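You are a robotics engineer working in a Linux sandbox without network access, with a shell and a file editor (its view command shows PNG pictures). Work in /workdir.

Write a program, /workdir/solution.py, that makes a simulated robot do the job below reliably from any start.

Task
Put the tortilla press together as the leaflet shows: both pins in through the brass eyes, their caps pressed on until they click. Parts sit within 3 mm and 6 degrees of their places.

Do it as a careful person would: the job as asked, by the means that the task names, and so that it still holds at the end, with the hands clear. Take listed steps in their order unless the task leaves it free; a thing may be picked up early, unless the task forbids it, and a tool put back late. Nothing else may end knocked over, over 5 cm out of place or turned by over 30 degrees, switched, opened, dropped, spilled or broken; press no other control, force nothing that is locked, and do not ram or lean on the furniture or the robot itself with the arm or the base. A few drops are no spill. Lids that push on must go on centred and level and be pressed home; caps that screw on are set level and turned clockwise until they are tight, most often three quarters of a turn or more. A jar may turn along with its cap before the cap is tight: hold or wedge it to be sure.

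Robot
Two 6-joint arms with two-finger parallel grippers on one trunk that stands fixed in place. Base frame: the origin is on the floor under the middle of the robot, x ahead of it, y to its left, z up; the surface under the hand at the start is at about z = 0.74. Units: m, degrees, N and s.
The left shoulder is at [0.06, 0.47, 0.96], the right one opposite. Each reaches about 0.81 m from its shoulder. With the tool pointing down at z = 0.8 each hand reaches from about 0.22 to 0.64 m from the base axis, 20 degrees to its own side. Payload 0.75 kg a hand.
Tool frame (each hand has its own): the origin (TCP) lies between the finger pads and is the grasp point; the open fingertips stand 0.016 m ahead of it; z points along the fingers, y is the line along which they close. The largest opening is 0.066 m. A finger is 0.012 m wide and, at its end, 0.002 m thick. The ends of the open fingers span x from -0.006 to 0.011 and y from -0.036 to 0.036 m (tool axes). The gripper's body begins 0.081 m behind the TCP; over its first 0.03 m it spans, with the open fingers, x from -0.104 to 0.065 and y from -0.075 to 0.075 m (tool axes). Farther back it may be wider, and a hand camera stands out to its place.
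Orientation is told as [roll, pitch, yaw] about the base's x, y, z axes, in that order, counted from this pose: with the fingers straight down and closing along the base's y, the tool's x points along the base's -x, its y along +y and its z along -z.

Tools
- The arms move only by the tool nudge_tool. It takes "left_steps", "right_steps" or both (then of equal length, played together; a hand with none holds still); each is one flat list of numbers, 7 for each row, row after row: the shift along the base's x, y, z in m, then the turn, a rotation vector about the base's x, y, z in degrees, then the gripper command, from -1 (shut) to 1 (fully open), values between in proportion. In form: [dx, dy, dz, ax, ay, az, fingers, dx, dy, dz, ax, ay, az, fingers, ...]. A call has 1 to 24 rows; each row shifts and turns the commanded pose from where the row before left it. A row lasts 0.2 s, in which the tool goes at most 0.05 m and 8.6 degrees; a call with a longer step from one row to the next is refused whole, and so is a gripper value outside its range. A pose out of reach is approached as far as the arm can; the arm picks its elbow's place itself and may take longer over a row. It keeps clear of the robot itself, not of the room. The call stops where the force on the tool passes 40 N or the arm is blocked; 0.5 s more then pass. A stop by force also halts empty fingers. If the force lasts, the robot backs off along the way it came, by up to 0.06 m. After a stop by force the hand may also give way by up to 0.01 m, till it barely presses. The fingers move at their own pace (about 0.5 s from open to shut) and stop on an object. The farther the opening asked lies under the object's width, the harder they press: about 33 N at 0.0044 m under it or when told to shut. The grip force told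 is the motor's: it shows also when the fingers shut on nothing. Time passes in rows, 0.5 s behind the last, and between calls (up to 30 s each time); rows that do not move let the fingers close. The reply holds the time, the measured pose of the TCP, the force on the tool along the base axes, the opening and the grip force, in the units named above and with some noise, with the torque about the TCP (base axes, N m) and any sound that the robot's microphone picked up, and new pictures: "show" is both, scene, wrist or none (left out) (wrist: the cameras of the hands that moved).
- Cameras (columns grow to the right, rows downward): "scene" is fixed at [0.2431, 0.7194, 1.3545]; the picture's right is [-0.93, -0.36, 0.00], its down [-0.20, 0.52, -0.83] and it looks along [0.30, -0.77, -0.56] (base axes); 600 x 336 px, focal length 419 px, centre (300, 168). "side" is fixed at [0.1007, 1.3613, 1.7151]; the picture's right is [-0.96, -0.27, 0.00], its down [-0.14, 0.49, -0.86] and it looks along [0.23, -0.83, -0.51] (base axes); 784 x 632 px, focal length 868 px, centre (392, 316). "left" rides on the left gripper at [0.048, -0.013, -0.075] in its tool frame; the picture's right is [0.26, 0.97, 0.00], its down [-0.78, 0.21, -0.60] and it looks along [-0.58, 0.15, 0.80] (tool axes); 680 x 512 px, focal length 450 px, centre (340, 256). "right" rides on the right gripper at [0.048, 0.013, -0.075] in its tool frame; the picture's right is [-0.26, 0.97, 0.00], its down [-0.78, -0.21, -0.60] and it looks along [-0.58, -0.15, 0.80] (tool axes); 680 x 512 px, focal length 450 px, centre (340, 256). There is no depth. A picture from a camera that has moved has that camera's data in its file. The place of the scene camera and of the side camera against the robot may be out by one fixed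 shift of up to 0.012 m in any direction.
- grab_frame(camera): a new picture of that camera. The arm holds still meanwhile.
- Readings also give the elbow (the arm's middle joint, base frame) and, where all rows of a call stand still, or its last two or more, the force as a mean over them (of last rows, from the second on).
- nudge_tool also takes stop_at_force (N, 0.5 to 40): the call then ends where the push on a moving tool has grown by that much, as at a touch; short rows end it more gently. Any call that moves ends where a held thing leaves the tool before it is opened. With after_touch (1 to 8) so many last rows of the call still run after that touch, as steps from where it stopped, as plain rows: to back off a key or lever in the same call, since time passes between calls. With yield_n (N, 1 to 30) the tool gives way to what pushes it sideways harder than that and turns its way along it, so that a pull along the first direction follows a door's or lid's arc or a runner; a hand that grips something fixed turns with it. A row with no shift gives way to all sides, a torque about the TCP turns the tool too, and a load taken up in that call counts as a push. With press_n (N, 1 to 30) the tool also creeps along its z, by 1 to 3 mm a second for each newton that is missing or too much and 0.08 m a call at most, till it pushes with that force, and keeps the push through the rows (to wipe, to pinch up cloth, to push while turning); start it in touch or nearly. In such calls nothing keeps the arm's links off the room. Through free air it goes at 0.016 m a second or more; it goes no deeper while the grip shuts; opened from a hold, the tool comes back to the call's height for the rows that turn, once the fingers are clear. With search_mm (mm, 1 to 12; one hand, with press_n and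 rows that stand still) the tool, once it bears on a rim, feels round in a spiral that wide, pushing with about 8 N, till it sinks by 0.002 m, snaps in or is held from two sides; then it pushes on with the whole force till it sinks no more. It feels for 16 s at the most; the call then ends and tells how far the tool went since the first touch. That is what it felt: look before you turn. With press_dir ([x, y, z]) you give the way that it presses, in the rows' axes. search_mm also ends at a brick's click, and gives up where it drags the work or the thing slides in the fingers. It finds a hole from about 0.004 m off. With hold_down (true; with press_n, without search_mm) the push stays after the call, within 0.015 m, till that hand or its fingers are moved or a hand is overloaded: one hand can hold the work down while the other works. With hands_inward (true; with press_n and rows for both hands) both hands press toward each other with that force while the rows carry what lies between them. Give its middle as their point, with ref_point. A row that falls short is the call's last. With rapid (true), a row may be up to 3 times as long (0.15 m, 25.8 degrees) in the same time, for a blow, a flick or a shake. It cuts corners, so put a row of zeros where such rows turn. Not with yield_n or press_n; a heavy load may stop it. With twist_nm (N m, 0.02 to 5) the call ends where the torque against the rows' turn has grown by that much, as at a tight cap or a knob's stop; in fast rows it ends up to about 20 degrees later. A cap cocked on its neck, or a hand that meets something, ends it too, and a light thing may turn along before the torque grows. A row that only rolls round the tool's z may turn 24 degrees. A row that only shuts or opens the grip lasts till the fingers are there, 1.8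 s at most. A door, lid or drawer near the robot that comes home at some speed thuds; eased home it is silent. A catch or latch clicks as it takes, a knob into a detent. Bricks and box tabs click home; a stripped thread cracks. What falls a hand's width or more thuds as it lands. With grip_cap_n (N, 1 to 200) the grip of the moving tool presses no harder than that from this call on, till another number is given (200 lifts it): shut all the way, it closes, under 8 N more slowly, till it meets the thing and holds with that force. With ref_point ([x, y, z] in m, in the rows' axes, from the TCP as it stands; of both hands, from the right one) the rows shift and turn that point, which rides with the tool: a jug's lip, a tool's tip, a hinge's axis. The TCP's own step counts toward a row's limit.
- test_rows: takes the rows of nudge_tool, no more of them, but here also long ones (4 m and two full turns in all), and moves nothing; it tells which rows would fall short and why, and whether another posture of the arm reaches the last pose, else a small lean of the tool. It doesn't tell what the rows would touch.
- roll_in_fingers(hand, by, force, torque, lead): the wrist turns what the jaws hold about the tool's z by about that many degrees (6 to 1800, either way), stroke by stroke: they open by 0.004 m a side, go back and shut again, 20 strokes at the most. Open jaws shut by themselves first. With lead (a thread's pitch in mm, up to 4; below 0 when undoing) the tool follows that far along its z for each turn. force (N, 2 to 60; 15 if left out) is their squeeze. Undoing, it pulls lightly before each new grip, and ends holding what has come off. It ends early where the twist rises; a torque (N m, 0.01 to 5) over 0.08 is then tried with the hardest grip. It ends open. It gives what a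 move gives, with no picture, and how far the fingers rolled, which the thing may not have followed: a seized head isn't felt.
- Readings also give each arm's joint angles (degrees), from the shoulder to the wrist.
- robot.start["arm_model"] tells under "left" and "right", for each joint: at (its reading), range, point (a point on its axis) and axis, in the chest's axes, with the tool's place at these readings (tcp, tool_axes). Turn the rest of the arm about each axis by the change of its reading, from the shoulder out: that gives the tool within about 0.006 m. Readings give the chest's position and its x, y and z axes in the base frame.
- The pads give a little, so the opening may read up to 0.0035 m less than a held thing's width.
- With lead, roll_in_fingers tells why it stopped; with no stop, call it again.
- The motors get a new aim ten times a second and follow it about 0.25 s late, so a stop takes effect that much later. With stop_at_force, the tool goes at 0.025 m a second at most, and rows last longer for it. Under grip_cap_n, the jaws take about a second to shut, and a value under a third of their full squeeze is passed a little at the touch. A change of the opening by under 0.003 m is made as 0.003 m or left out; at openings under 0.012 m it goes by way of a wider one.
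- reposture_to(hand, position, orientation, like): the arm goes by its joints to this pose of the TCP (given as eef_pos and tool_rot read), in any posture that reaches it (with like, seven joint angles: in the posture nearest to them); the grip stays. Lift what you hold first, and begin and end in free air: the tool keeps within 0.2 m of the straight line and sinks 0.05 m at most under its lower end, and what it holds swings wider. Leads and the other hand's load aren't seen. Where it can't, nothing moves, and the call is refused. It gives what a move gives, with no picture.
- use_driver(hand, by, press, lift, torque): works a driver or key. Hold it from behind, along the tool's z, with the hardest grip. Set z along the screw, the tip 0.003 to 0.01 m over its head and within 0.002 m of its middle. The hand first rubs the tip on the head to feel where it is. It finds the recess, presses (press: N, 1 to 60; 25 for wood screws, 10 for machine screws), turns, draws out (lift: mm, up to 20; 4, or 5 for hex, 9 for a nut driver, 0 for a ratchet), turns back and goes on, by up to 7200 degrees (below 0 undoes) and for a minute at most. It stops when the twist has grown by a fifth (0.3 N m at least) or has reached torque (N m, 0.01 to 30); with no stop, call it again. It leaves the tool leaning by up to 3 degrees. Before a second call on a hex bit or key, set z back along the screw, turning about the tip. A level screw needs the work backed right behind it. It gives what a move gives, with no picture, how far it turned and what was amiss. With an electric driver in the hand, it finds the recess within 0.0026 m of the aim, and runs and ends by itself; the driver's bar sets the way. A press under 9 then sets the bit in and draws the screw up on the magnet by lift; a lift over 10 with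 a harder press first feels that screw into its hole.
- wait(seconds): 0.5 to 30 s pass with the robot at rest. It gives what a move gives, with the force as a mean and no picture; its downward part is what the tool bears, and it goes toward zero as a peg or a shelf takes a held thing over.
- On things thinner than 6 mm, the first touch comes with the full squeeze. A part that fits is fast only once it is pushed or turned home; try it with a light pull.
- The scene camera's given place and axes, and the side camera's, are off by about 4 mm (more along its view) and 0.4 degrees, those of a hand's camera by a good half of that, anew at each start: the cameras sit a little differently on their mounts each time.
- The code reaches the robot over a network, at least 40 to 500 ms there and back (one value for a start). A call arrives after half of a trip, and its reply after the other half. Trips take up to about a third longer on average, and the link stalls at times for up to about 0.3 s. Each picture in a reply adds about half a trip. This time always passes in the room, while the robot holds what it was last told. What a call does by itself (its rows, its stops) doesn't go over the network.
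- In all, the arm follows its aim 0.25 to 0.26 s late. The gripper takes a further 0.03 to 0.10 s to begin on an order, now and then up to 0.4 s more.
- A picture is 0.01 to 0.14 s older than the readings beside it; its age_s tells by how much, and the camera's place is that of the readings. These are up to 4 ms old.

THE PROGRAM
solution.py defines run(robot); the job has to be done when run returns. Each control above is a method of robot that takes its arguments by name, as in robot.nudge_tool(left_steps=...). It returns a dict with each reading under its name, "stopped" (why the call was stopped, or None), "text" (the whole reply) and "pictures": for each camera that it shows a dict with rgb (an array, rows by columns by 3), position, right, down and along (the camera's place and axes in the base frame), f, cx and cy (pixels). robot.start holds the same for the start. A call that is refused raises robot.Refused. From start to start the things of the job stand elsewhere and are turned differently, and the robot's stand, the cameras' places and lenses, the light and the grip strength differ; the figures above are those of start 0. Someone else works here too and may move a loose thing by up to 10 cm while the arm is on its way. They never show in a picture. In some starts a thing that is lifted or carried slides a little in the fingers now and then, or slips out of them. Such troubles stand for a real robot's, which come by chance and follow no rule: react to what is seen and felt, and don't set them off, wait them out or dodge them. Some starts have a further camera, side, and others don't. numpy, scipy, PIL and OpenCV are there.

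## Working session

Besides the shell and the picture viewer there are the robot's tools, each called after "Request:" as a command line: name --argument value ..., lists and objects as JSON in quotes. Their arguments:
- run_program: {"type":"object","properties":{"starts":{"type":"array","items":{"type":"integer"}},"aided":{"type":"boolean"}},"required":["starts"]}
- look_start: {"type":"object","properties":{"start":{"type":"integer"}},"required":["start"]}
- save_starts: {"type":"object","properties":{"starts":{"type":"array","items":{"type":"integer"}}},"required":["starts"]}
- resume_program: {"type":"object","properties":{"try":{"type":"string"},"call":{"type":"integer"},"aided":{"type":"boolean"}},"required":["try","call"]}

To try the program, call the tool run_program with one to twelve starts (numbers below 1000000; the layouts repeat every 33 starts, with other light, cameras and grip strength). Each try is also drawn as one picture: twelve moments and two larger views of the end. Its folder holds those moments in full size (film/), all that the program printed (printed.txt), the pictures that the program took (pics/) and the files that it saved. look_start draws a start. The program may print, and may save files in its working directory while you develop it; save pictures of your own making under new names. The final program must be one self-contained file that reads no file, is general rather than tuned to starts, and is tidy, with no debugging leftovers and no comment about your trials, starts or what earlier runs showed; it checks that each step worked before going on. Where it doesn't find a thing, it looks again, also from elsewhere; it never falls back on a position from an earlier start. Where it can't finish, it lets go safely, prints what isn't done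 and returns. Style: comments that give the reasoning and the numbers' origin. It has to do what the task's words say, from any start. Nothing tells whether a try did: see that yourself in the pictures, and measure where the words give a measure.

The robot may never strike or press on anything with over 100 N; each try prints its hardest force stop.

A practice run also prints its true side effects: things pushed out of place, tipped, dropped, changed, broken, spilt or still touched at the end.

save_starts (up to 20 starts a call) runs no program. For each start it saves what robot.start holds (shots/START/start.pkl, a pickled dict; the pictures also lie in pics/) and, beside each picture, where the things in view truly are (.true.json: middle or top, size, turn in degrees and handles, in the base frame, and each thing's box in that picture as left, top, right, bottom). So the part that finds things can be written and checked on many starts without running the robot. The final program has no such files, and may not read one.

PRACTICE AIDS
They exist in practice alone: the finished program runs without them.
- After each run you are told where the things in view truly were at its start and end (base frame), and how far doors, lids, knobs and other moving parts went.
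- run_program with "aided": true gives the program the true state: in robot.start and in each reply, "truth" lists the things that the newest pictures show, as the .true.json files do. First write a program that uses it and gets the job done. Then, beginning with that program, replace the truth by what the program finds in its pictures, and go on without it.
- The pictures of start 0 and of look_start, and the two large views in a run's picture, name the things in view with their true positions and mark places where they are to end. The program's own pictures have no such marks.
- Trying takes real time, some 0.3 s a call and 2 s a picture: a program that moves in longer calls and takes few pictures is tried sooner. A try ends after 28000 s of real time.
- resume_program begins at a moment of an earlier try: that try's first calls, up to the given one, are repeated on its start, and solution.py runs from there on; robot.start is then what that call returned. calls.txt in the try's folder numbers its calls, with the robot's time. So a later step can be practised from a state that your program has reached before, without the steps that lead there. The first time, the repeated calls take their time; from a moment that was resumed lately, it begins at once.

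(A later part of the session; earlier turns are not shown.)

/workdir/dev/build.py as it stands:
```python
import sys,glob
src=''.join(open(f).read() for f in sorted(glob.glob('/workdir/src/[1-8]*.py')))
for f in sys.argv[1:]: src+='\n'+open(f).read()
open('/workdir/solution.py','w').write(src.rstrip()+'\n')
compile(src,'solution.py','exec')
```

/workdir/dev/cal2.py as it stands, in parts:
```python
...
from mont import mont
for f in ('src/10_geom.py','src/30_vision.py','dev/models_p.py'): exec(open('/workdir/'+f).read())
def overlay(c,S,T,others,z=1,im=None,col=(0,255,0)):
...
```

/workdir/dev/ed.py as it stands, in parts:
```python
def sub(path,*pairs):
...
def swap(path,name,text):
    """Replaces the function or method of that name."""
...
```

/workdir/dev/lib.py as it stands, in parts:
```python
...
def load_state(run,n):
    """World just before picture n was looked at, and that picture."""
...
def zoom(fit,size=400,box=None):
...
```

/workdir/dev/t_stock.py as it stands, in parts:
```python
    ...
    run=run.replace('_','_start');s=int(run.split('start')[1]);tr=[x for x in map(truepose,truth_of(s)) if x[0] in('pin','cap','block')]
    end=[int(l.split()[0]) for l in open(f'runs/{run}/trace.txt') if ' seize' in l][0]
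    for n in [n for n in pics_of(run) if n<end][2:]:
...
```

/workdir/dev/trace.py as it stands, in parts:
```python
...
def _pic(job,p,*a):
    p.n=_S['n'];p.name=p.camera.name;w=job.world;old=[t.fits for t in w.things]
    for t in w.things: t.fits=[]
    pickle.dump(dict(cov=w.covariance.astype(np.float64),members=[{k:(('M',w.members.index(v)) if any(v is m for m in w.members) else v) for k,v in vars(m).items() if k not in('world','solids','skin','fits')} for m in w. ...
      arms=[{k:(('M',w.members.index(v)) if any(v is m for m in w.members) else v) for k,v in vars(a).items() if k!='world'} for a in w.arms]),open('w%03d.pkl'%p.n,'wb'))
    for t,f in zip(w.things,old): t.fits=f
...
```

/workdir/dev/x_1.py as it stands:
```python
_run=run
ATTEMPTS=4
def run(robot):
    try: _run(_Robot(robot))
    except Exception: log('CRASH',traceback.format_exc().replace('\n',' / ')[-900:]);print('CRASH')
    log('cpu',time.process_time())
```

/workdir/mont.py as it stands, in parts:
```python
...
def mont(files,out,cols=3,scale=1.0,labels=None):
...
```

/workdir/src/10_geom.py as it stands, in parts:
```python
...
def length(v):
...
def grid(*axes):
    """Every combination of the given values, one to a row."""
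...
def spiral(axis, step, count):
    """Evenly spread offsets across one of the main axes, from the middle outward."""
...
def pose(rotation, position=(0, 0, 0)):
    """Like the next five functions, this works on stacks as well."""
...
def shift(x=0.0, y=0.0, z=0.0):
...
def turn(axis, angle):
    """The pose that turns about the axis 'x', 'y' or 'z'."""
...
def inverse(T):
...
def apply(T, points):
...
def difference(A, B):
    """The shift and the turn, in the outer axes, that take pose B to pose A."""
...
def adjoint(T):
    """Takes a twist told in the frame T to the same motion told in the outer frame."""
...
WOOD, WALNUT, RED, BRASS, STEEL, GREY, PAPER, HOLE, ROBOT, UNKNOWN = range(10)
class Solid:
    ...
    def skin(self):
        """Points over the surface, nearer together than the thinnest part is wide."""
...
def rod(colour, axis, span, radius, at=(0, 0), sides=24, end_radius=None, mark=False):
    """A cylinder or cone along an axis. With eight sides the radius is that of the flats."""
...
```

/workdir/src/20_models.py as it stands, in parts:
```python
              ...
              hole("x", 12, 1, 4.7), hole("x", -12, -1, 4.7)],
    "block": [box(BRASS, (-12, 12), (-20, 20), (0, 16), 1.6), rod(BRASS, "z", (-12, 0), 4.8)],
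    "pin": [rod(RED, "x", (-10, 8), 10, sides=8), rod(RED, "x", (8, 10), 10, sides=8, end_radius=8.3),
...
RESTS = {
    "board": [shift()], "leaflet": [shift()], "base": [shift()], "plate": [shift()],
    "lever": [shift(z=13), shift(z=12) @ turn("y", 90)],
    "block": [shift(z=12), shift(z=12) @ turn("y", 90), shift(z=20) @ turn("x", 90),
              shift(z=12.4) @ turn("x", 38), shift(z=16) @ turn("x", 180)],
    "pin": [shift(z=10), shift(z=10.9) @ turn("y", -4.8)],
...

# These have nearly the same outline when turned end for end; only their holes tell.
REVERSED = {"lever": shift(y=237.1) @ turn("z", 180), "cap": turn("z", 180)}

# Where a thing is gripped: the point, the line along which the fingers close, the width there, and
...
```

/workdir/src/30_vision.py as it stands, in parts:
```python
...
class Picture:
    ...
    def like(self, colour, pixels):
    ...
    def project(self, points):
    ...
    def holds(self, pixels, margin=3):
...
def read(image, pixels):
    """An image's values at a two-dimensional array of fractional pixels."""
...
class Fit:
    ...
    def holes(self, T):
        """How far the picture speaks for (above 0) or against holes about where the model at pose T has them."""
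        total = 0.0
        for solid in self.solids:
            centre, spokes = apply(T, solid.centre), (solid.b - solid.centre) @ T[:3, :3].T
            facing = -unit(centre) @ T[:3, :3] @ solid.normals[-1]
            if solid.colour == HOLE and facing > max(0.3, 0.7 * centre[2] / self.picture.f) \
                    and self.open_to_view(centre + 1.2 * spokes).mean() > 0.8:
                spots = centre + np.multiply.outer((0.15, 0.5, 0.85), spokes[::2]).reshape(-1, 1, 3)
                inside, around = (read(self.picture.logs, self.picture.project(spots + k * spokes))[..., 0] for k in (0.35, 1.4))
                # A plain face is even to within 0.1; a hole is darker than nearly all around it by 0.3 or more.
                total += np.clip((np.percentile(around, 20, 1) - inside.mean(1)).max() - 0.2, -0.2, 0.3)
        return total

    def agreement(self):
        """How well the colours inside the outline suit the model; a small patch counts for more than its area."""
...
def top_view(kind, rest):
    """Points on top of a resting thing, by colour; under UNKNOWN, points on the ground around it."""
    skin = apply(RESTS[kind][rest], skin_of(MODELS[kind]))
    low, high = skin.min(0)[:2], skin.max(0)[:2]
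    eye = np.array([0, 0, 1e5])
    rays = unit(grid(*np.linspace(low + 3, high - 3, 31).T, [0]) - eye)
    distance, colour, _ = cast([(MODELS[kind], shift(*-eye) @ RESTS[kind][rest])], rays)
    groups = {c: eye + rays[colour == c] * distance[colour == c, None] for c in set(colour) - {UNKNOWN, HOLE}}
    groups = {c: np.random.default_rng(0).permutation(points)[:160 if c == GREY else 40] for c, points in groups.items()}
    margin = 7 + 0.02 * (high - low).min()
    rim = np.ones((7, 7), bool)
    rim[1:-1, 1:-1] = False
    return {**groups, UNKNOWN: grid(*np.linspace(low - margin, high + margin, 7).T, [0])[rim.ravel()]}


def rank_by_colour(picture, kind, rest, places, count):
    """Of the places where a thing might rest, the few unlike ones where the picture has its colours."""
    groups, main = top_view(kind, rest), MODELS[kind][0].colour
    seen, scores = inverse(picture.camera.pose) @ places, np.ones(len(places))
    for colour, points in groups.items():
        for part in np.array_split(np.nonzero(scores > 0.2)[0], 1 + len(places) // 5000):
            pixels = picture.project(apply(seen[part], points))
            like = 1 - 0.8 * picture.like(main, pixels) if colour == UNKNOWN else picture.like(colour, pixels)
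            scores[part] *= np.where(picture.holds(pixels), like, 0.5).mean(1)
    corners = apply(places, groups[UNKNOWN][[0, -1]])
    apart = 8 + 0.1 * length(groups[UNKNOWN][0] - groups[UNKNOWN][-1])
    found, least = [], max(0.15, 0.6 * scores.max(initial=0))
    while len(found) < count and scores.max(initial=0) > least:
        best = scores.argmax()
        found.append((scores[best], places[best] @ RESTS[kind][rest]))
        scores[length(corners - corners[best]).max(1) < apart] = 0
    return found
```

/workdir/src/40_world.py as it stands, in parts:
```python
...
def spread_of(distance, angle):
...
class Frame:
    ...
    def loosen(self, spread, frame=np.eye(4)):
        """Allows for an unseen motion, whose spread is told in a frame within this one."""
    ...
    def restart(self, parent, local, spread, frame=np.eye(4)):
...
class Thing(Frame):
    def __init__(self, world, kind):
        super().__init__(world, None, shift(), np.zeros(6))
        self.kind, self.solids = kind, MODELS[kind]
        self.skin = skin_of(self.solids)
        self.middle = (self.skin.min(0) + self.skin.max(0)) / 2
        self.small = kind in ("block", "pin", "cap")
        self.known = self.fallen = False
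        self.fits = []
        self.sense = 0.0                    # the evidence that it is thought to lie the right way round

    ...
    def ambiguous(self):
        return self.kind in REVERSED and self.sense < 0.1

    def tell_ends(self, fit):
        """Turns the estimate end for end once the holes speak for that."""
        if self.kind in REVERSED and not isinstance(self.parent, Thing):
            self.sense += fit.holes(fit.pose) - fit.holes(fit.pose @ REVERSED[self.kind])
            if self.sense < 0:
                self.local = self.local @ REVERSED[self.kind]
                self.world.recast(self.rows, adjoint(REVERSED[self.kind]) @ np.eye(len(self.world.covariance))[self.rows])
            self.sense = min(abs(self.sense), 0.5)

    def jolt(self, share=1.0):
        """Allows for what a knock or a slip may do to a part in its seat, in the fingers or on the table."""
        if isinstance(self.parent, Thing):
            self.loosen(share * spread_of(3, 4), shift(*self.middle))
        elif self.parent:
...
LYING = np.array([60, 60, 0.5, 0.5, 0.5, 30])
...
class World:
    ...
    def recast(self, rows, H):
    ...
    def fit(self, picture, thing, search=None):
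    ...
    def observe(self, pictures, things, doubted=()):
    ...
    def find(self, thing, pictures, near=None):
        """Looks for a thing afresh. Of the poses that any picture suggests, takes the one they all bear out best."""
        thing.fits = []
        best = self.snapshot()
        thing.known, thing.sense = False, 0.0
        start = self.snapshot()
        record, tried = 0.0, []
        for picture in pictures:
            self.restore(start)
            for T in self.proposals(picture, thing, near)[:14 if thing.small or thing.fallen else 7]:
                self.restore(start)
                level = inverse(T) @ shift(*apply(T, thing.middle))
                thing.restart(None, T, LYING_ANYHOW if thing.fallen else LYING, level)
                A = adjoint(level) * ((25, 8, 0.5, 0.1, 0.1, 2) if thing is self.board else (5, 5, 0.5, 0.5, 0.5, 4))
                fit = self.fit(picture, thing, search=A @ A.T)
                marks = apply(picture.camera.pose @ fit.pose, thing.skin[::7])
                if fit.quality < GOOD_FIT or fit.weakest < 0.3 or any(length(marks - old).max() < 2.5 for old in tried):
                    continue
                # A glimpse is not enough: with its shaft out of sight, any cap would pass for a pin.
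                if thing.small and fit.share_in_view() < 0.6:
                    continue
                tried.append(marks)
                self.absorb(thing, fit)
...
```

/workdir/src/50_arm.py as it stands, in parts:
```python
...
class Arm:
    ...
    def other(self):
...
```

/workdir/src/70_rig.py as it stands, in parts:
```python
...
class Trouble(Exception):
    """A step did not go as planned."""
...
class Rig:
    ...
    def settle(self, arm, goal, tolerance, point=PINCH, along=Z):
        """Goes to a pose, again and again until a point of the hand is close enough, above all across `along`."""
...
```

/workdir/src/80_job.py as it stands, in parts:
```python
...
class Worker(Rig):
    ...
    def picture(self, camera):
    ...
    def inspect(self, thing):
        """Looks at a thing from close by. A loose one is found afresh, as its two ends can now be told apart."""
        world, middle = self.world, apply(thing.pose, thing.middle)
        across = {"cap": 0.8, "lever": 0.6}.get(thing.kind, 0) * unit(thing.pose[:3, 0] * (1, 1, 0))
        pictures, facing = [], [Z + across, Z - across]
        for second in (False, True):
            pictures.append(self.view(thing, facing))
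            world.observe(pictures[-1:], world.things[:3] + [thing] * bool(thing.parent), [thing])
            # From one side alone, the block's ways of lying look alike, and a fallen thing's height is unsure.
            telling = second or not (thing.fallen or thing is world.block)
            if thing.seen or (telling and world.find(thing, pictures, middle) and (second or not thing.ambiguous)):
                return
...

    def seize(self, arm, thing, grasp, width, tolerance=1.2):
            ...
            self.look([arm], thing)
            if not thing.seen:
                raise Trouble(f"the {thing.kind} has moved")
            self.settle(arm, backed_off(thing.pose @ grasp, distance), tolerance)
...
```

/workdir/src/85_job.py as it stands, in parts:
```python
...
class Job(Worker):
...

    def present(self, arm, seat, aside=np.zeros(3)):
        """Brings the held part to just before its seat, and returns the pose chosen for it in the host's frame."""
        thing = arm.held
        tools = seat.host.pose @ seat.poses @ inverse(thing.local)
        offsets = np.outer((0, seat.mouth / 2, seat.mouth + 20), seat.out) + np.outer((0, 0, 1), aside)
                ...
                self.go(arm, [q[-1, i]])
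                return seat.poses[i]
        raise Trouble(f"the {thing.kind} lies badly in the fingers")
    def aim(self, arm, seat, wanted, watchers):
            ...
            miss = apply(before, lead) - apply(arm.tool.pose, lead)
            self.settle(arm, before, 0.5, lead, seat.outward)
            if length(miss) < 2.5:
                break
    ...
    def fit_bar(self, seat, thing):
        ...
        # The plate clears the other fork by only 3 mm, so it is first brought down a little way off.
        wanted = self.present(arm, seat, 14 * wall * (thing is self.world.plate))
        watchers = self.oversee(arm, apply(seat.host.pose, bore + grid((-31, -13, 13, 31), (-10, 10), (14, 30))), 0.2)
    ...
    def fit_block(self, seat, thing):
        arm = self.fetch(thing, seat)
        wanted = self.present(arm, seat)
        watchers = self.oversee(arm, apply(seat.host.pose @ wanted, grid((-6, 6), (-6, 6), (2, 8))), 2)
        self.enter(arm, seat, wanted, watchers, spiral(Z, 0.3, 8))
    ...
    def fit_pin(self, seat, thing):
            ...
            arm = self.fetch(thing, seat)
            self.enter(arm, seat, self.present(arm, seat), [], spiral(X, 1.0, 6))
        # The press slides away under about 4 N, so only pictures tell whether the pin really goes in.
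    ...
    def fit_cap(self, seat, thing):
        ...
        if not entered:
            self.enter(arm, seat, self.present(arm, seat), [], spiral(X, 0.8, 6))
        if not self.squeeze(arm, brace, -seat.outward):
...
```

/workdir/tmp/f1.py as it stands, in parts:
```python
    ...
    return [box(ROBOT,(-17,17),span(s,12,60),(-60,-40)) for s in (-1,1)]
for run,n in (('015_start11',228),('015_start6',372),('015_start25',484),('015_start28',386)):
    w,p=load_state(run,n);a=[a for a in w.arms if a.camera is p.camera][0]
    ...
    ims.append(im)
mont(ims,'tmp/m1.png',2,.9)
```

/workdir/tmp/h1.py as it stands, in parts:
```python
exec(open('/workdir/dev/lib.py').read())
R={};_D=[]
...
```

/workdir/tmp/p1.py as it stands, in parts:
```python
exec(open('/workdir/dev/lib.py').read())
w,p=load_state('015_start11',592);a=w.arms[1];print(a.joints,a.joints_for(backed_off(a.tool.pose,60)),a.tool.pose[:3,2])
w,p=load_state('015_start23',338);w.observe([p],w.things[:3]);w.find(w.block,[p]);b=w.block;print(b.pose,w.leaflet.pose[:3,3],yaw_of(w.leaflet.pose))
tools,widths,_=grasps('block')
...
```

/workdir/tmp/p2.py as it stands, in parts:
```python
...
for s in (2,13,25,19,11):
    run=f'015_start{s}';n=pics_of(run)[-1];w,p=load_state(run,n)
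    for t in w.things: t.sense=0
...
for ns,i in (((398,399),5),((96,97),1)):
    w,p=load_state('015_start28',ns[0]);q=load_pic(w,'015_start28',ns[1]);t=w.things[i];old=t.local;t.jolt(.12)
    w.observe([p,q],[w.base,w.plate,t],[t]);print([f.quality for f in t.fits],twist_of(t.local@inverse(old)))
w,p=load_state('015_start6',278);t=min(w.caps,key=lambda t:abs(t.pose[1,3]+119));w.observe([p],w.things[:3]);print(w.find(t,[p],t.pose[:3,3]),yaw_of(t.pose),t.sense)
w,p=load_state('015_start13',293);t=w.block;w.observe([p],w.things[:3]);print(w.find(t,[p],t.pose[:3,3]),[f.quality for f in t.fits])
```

```bash
cd /workdir && cat > tmp/p3.py <<'E'
exec(open('/workdir/dev/lib.py').read())
ims=[];labs=[]
for run in ('015_start6','015_start2','015_start11','015_start13','015_start25','015_start19','015_start23'):
  L=open(f'runs/{run}/trace.txt').read().split('\n')
  for i,l in enumerate(L):
    if 'inspect lever' in l:
        n=[int(m.split()[0]) for m in L[i:i+9] if 'seen' in m][0]
        w,p=load_state(run,n);t=w.lever
        if t.parent: continue
        w.observe([p],w.things[:3])
        if w.find(t,[p],t.pose[:3,3]):
          f=t.fits[0]
          for T in (f.pose,f.pose@REVERSED['lever']):
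            c=p.project(T[:3,3]);z=170/(50*p.f/T[2,3])
            ims.append(cv2.warpAffine((255*(p.rgb[:,:,::-1]/255)**.6).astype(np.uint8),np.array([[z,0,85-z*c[0]],[0,z,85-z*c[1]]]),(170,170),flags=cv2.INTER_CUBIC));labs.append('%s:%d %.2f'%(run[9:],n,f.holes(T)))
mont(ims,'tmp/m1.png',8,1,labs)
E
OMP_NUM_THREADS=1 python3 tmp/p3.py
```

```text
(no output)
```

View /workdir/tmp/m1.png

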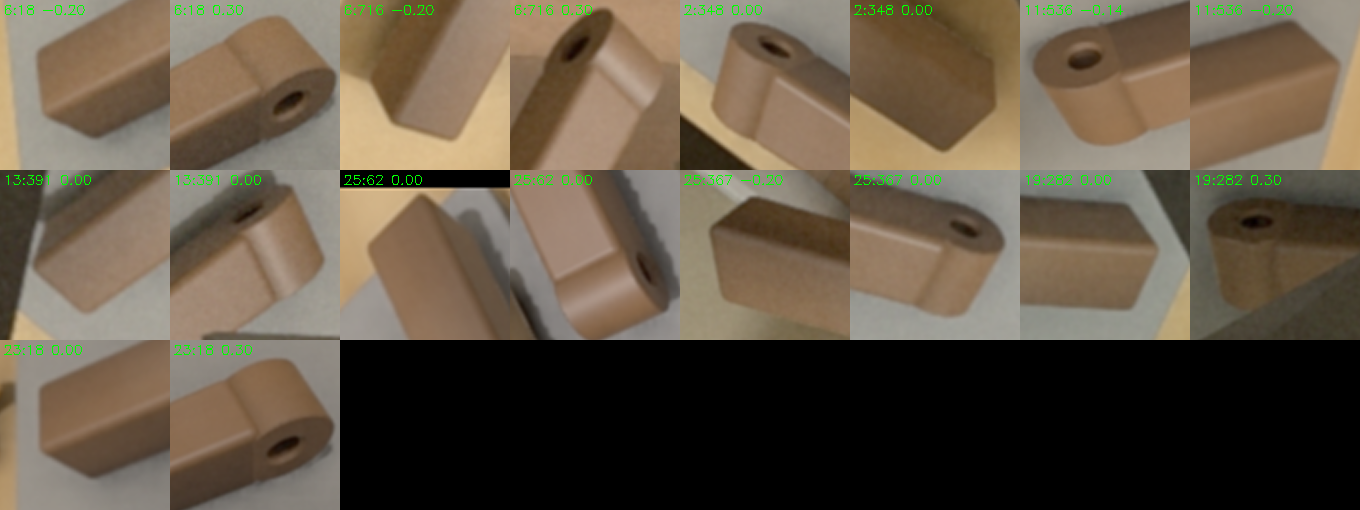

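```bash
cd /workdir && python3 - <<'E'
import sys;sys.path.insert(0,'dev')
from ed import *
sub('src/20_models.py','''# These have nearly the same outline when turned end for end; only their holes tell.
REVERSED = {"lever": shift(y=237.1) @ turn("z", 180), "cap": turn("z", 180)}
''','''# Turned end for end, or rolled on its side, a thing may have nearly the same outline; only its holes
# tell. The turns are so numbered that doing two of them gives their numbers' exclusive or.
LOOKALIKES = {"cap": turn("z", [0, 180]),
              "lever": shift(y=[0, 237.1, 0, 237.1]) @ turn("z", [0, 180, 0, 180]) @ turn("y", [0, 0, 90, 90])}
''','''"lever": [shift(z=13), shift(z=12) @ turn("y", 90)],''','''"lever": [shift(z=13)],''')
sub('src/30_vision.py','max(0.3, 0.7 * centre[2]','max(0.25, 0.5 * centre[2]')
swap('src/40_world.py','tell_ends','''
    def tell_ends(self, fit):
        """Changes to a lookalike pose once the holes speak for that."""
        if self.kind in LOOKALIKES and not isinstance(self.parent, Thing):
            turns = LOOKALIKES[self.kind]
            votes = self.votes + np.array([fit.holes(T) for T in fit.pose @ turns])
            best = votes.argmax() if votes.max() > votes[0] + 0.1 else 0
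            self.votes = np.maximum(votes[np.arange(len(turns)) ^ best] - votes[best], -0.6)
            if best:
                self.local = self.local @ turns[best]
                self.world.recast(self.rows, adjoint(inverse(turns[best])) @ np.eye(len(self.world.covariance))[self.rows])
                self.loosen(spread_of(0.7, 0.1))
''')
sub('src/40_world.py','return self.kind in REVERSED and self.sense < 0.1','return self.kind in LOOKALIKES and (np.zeros(2) if np.isscalar(self.votes) else self.votes)[1:].max() > -0.12',
'self.sense = 0.0                    # the evidence that it is thought to lie the right way round','self.votes = np.zeros(len(LOOKALIKES.get(kind, ())))      # the evidence for each lookalike pose',
'thing.known, thing.sense = False, 0.0','thing.known, thing.votes = False, 0 * thing.votes')
sub('src/40_world.py','return self.kind in LOOKALIKES and (np.zeros(2) if np.isscalar(self.votes) else self.votes)[1:].max() > -0.12','return (self.votes[1:] > -0.12).any()')
E
sed -i "s/for T in (f.pose,f.pose@REVERSED\['lever'\]):/print(run,n,t.votes,t.pose[2,:3],[round(f.holes(T),2) for T in f.pose@LOOKALIKES['lever']])\n          for T in (inverse(p.camera.pose)@t.pose,):/" tmp/p3.py; OMP_NUM_THREADS=1 python3 tmp/p3.py | sed 's/np.float64//g'
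```

```text
015_start6 18 [ 0.   -0.5  -0.42 -0.5 ] [0. 0. 1.] [np.float32(-0.2), np.float32(0.3), np.float32(-0.2), np.float32(-0.12)]
015_start6 716 [ 0.   -0.5  -0.43 -0.5 ] [0.02 0.   1.  ] [np.float32(-0.2), np.float32(0.3), np.float32(-0.2), np.float32(-0.13)]
015_start2 348 [ 0.   -0.5  -0.46 -0.5 ] [-0.  0.  1.] [np.float32(0.3), np.float32(-0.2), np.float32(-0.16), np.float32(-0.2)]
015_start11 536 [ 0.   -0.49 -0.44 -0.5 ] [0.   0.01 1.  ] [np.float32(-0.19), np.float32(0.3), np.float32(-0.2), np.float32(-0.14)]
015_start13 391 [ 0.   -0.3  -0.38 -0.5 ] [-0.01  0.    1.  ] [0.0, np.float32(0.3), np.float32(-0.2), np.float32(-0.08)]
015_start25 62 [ 0.    0.   -0.2  -0.17] [0.   0.01 1.  ] [0.0, 0.0, np.float32(-0.2), np.float32(-0.17)]
015_start25 367 [ 0.   -0.5  -0.45 -0.5 ] [-0.  0.  1.] [np.float32(-0.2), np.float32(0.3), np.float32(-0.2), np.float32(-0.15)]
015_start19 282 [ 0.   -0.46 -0.45 -0.5 ] [0. 0. 1.] [np.float32(-0.16), np.float32(0.3), np.float32(-0.2), np.float32(-0.15)]
015_start23 18 [ 0.   -0.5  -0.42 -0.5 ] [0.   0.01 1.  ] [np.float32(-0.2), np.float32(0.3), np.float32(-0.2), np.float32(-0.12)]
```

```bash
cd /workdir && python3 - <<'E'
import sys;sys.path.insert(0,'dev')
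from ed import *
sub('src/85_job.py','def present(self, arm, seat, aside=np.zeros(3)):','def present(self, arm, seat, poses, aside=np.zeros(3)):',
'''and returns the pose chosen for it in the host's frame."""''','''and returns the one of the poses that it chose for it."""''',
'tools = seat.host.pose @ seat.poses @ inverse(thing.local)','tools = seat.host.pose @ poses @ inverse(thing.local)','return seat.poses[i]','return poses[i]',
'self.present(arm, seat, 14 * wall','self.present(arm, seat, seat.poses, 14 * wall','wanted = self.present(arm, seat)\n','wanted = self.present(arm, seat, seat.poses)\n',
'self.present(arm, seat), [], spiral(X, 1.0','self.present(arm, seat, seat.poses), [], spiral(X, 1.0','self.present(arm, seat), [], spiral(X, 0.8','self.present(arm, seat, seat.poses), [], spiral(X, 0.8',
'''            self.settle(arm, before, 0.5, lead, seat.outward)
''','''            if length(difference(before, arm.tool.pose)[3:]) > 12:
                self.present(arm, seat, wanted[None])       # it has swung in the fingers, so the hand needs a new way
            self.settle(arm, before, 0.5, lead, seat.outward)
''')
sub('src/80_job.py','''            if not thing.seen:
                raise Trouble(f"the {thing.kind} has moved")''','''            if not thing.seen or length(difference(thing.pose @ grasp, arm.tool.pose)[3:]) > 25:
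                raise Trouble(f"the {thing.kind} has moved")''','{"cap": 0.8, "lever": 0.6}.get(thing.kind, 0) * unit','0.8 * (thing.kind in LOOKALIKES) * unit')
E
cat > tmp/p4.py <<'E'
exec(open('/workdir/dev/lib.py').read())
ims=[];labs=[]
for n in (293,296,311,313):
    w,p=load_state('015_start13',n);t=w.block;w.observe([p],w.things[:3]);R=[]
    for dx,dy in grid((-4,0,4),(-4,0,4)):
        T=shift(703+dx,-175+dy,740)@turn('z',102)@RESTS['block'][2];level=inverse(T)@shift(*apply(T,t.middle));t.restart(None,T,LYING*(1,1,1,1,1,.2),level);A=adjoint(level)*(3,3,.5,.5,.5,3)
        R.append(w.fit(p,t,A@A.T))
    f=max(R,key=lambda f:f.quality);ims.append(zoom(f,330));labs.append('%d q%d a%d d%d'%(n,100*f.quality,100*f.agreement(),f.pose[2,3]))
mont(ims,'tmp/m1.png',4,1,labs)
E
OMP_NUM_THREADS=1 python3 tmp/p4.py
```

```text
(no output)
```

View /workdir/tmp/m1.png

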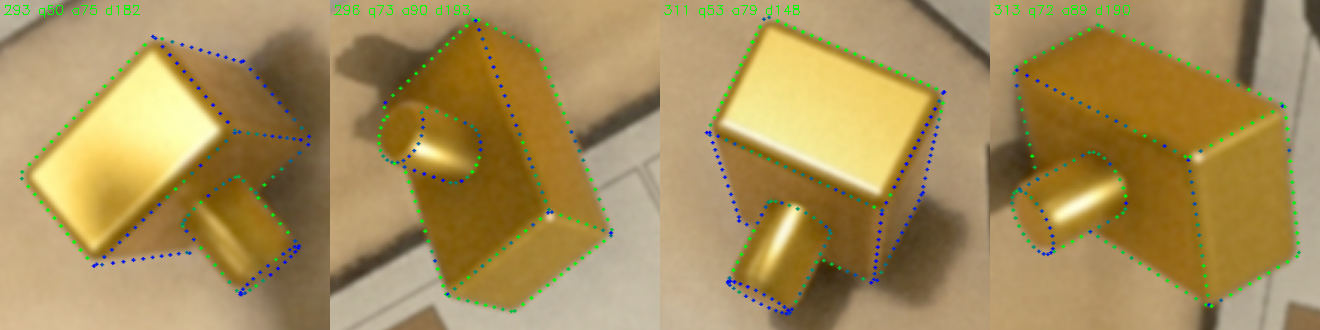

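```bash
cd /workdir && python3 - <<'E'
import sys;sys.path.insert(0,'dev')
from ed import *
sub('src/40_world.py','''        record, tried = 0.0, []
''','''        record, tried = 0.0, []
        count = (10 if thing.small or thing.fallen else 7) + (1 if near is None else 5) * len(RESTS[thing.kind])
        leeway = (25, 8, 0.5, 0.1, 0.1, 2) if thing is self.board else (5, 5, 0.5, 0.5, 0.5, 7 if thing is self.block else 4)
''','[:14 if thing.small or thing.fallen else 7]','[:count]','''((25, 8, 0.5, 0.1, 0.1, 2) if thing is self.board else (5, 5, 0.5, 0.5, 0.5, 4))
''','''leeway
''')
sub('src/20_models.py','''rod(BRASS, "z", (-12, 0), 4.8)],''','''rod(BRASS, "z", (-11.5, 0), 4.8)],''')
E
cat > tmp/p4.py <<'E'
exec(open('/workdir/dev/lib.py').read())
for s in (13,6,23,2,25,19,11,28):
  run=f'015_start{s}';L=open(f'runs/{run}/trace.txt').read().split('\n')
  i=[i for i,l in enumerate(L) if 'inspect block' in l][0]
  for n in [int(m.split()[0]) for m in L[i:i+12] if 'seen' in m][:2]:
    w,p=load_state(run,n);t=w.block;w.observe([p],w.things[:3]);t0=time.time()
    print(s,n,w.find(t,[p],t.pose[:3,3]),apply(t.pose,t.middle).round(),t.pose[:3,2].round(1),[round(f.quality*100) for f in t.fits],'%.1fs'%(time.time()-t0))
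E
OMP_NUM_THREADS=1 python3 tmp/p4.py
```

```text
13 293 True [ 703. -177.  760.] [1.  0.2 0. ] [47] 1.5s
13 296 True [ 712. -175.  754.] [0. 0. 1.] [46] 1.4s
6 537 True [ 458. -131.  764.] [-0.2  1.  -0. ] [65] 1.8s
6 539 False [ 535. -130.  763.] [-0.2  1.  -0. ] [] 1.6s
23 317 True [ 694. -147.  752.] [1.  0.2 0. ] [66] 1.7s
23 319 True [ 693. -146.  752.] [1.  0.2 0. ] [76] 1.8s
2 291 True [ 605. -276.  766.] [ 0.  0. -1.] [93] 2.2s
2 293 True [ 602. -277.  765.] [0. 0. 1.] [74] 1.9s
25 316 True [ 640. -384.  754.] [ 0. -0.  1.] [84] 2.0s
25 318 True [ 640. -385.  754.] [-0. -0.  1.] [76] 2.1s
19 226 True [ 574. -172.  754.] [-0. -0. -1.] [93] 2.3s
19 228 True [ 574. -173.  754.] [-0.  0.  1.] [80] 2.1s
11 387 True [ 619. -353.  766.] [-0. -0. -1.] [93] 2.4s
11 389 True [ 619. -352.  765.] [0. 0. 1.] [80] 2.0s
28 308 True [ 485. -293.  766.] [-0. -0.  1.] [80] 2.3s
28 310 True [ 485. -296.  765.] [-0.  0.  1.] [75] 1.7s
```

```bash
cd /workdir && OMP_NUM_THREADS=1 python3 dev/dbgfind.py 015_13:296:5 | grep -F '[0. 1. 0.]' | cut -c1-150
```

```text
[ 682. -162.  760.] -112 [0. 1. 0.] -> [ 702. -173.  758.] -117 q0.23 w0.41
[ 669. -159.  772.] -22 [0. 1. 0.] -> [ 687. -162.  772.] -27 q0.23 w0.35
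[ 676. -164.  760.] -135 [0. 1. 0.] -> [ 691. -173.  760.] -142 q0.17 w0.33
[ 667. -156.  772.] -45 [0. 1. 0.] -> [ 676. -158.  771.] -23 q0.12 w0.28
[ 675. -161.  760.] -90 [0. 1. 0.] -> [ 687. -155.  760.] -81 q0.11 w0.31
[ 667. -156.  772.] -90 [0. 1. 0.] -> [ 682. -157.  772.] -92 q0.16 w0.36
[ 681. -163.  760.] -22 [0. 1. 0.] -> [ 693. -165.  759.] -20 q0.17 w0.39
[ 670. -159.  772.] 158 [0. 1. 0.] -> [ 683. -174.  771.] 153 q0.21 w0.38
[ 672. -164.  772.] 180 [0. 1. 0.] -> [ 684. -157.  772.] 164 q0.07 w0.29
[ 683. -162.  760.] -67 [0. 1. 0.] -> [ 699. -169.  760.] -81 q0.15 w0.30
[ 686. -167.  760.] 158 [0. 1. 0.] -> [ 691. -178.  759.] 159 q0.17 w0.45
[ 675. -158.  772.] 45 [0. 1. 0.] -> [ 691. -167.  770.] 53 q0.30 w0.38
```

```bash
cd /workdir && python3 - <<'E'
import sys;sys.path.insert(0,'dev')
from ed import *
sub('src/30_vision.py','''    """Points on top of a resting thing, by colour; under UNKNOWN, points on the ground around it."""''','''    """Points on a resting thing that show from above, by colour; under UNKNOWN, a low and a high ring around it."""''',
'''    groups = {c: np.random''','''    if kind in ("block", "cap"):
        groups = {c: 0.8 * skin + 0.2 * skin.mean(0) for c in groups}         # these are of one colour throughout
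    groups = {c: np.random''',
'''    return {**groups, UNKNOWN: grid(*np.linspace(low - margin, high + margin, 7).T, [0])[rim.ravel()]}''',
'''    heights = 0, min(skin[:, 2].max(), 40)
    return {**groups, UNKNOWN: grid(*np.linspace(low - margin, high + margin, 7).T, heights)[rim.ravel().repeat(2)]}''',
'''            scores[part] *= np.where(picture.holds(pixels), like, 0.5).mean(1)
''','''            like = np.where(picture.holds(pixels), like, 0.5)
            # The thing itself may hide one of the rings, or show behind the other.
            scores[part] *= (np.maximum(like[:, ::2], like[:, 1::2]) if colour == UNKNOWN else like).mean(1)
''')
sub('src/30_vision.py','heights = 0, min(skin[:, 2].max(), 40)','heights = 0, skin[:, 2].max() * (kind in ("block", "cap"))')
E
OMP_NUM_THREADS=1 python3 tmp/p4.py & OMP_NUM_THREADS=1 python3 dev/t_stock.py tmp/m1.png 014_2 014_13 014_28 014_25 014_6 014_11 013_19; wait
```

```text
13 293 True [ 703. -177.  760.] [1.  0.2 0. ] [51] 2.1s
13 296 True [ 705. -177.  760.] [1.  0.2 0. ] [74] 1.3s
6 537 True [ 458. -131.  764.] [-0.2  1.  -0. ] [66] 2.3s
6 539 False [ 535. -130.  763.] [-0.2  1.  -0. ] [] 1.6s
23 317 True [ 693. -147.  752.] [ 1.   0.2 -0. ] [60] 1.9s
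23 319 True [ 693. -147.  752.] [1.  0.2 0. ] [76] 2.1s
2 291 True [ 603. -277.  766.] [-0.  0. -1.] [89] 2.7s
2 293 True [ 605. -265.  755.] [-0. -0.  1.] [74] 1.8s
25 316 True [ 640. -384.  754.] [ 0. -0.  1.] [84] 3.1s
25 318 True [ 639. -385.  754.] [-0. -0.  1.] [76] 2.0s
19 226 True [ 574. -172.  754.] [-0. -0. -1.] [93] 3.3s
19 228 True [ 574. -172.  754.] [-0.  0.  1.] [80] 2.2s
11 387 True [ 619. -353.  766.] [-0. -0. -1.] [92] 2.6s
11 389 True [ 619. -352.  765.] [0. 0. 1.] [80] 2.0s
28 308 True [ 485. -293.  766.] [-0. -0.  1.] [80] 3.0s
28 310 True [ 486. -296.  765.] [-0.  0.  1.] [74] 2.4s
[(('block', 'false'), 6), (('block', 'miss'), 6), (('block', 'ok'), 17), (('cap', 'ok'), 23), (('pin', 'ok'), 27)] 132.45736694335938
```

```bash
cd /workdir && python3 dev/build.py dev/trace.py dev/x_1.py; python3 -m pyflakes solution.py 2>&1 | head; OMP_NUM_THREADS=1 python3 dev/t_plan.py 25 6 2>&1 | tail -12 | cut -c1-200; cp -r src tmp/src_016
```

```text
python3.13: No module named pyflakes
25 [420.   0.] -90 7s a9.4>0.0 [420.   0.] -90 e0|mv cap 2.0|mv lev 2.1|mv pla 2.1|rT12|pla 0.1l|pin 0.0r|cap 0.1l|blo 0.5r|lev 0.1r|pin 0.0r|cap 0.0l
6 [420.  20.] 90 12s a2.3>0.3 [420.  20.] 90 e0|mv lev 2.1|lL12|pla 0.0l|pin 2.0rl|cap 2.0lr|blo 3.0rr|lev 0.1r|pin 2.0rl|cap 2.1lr
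```

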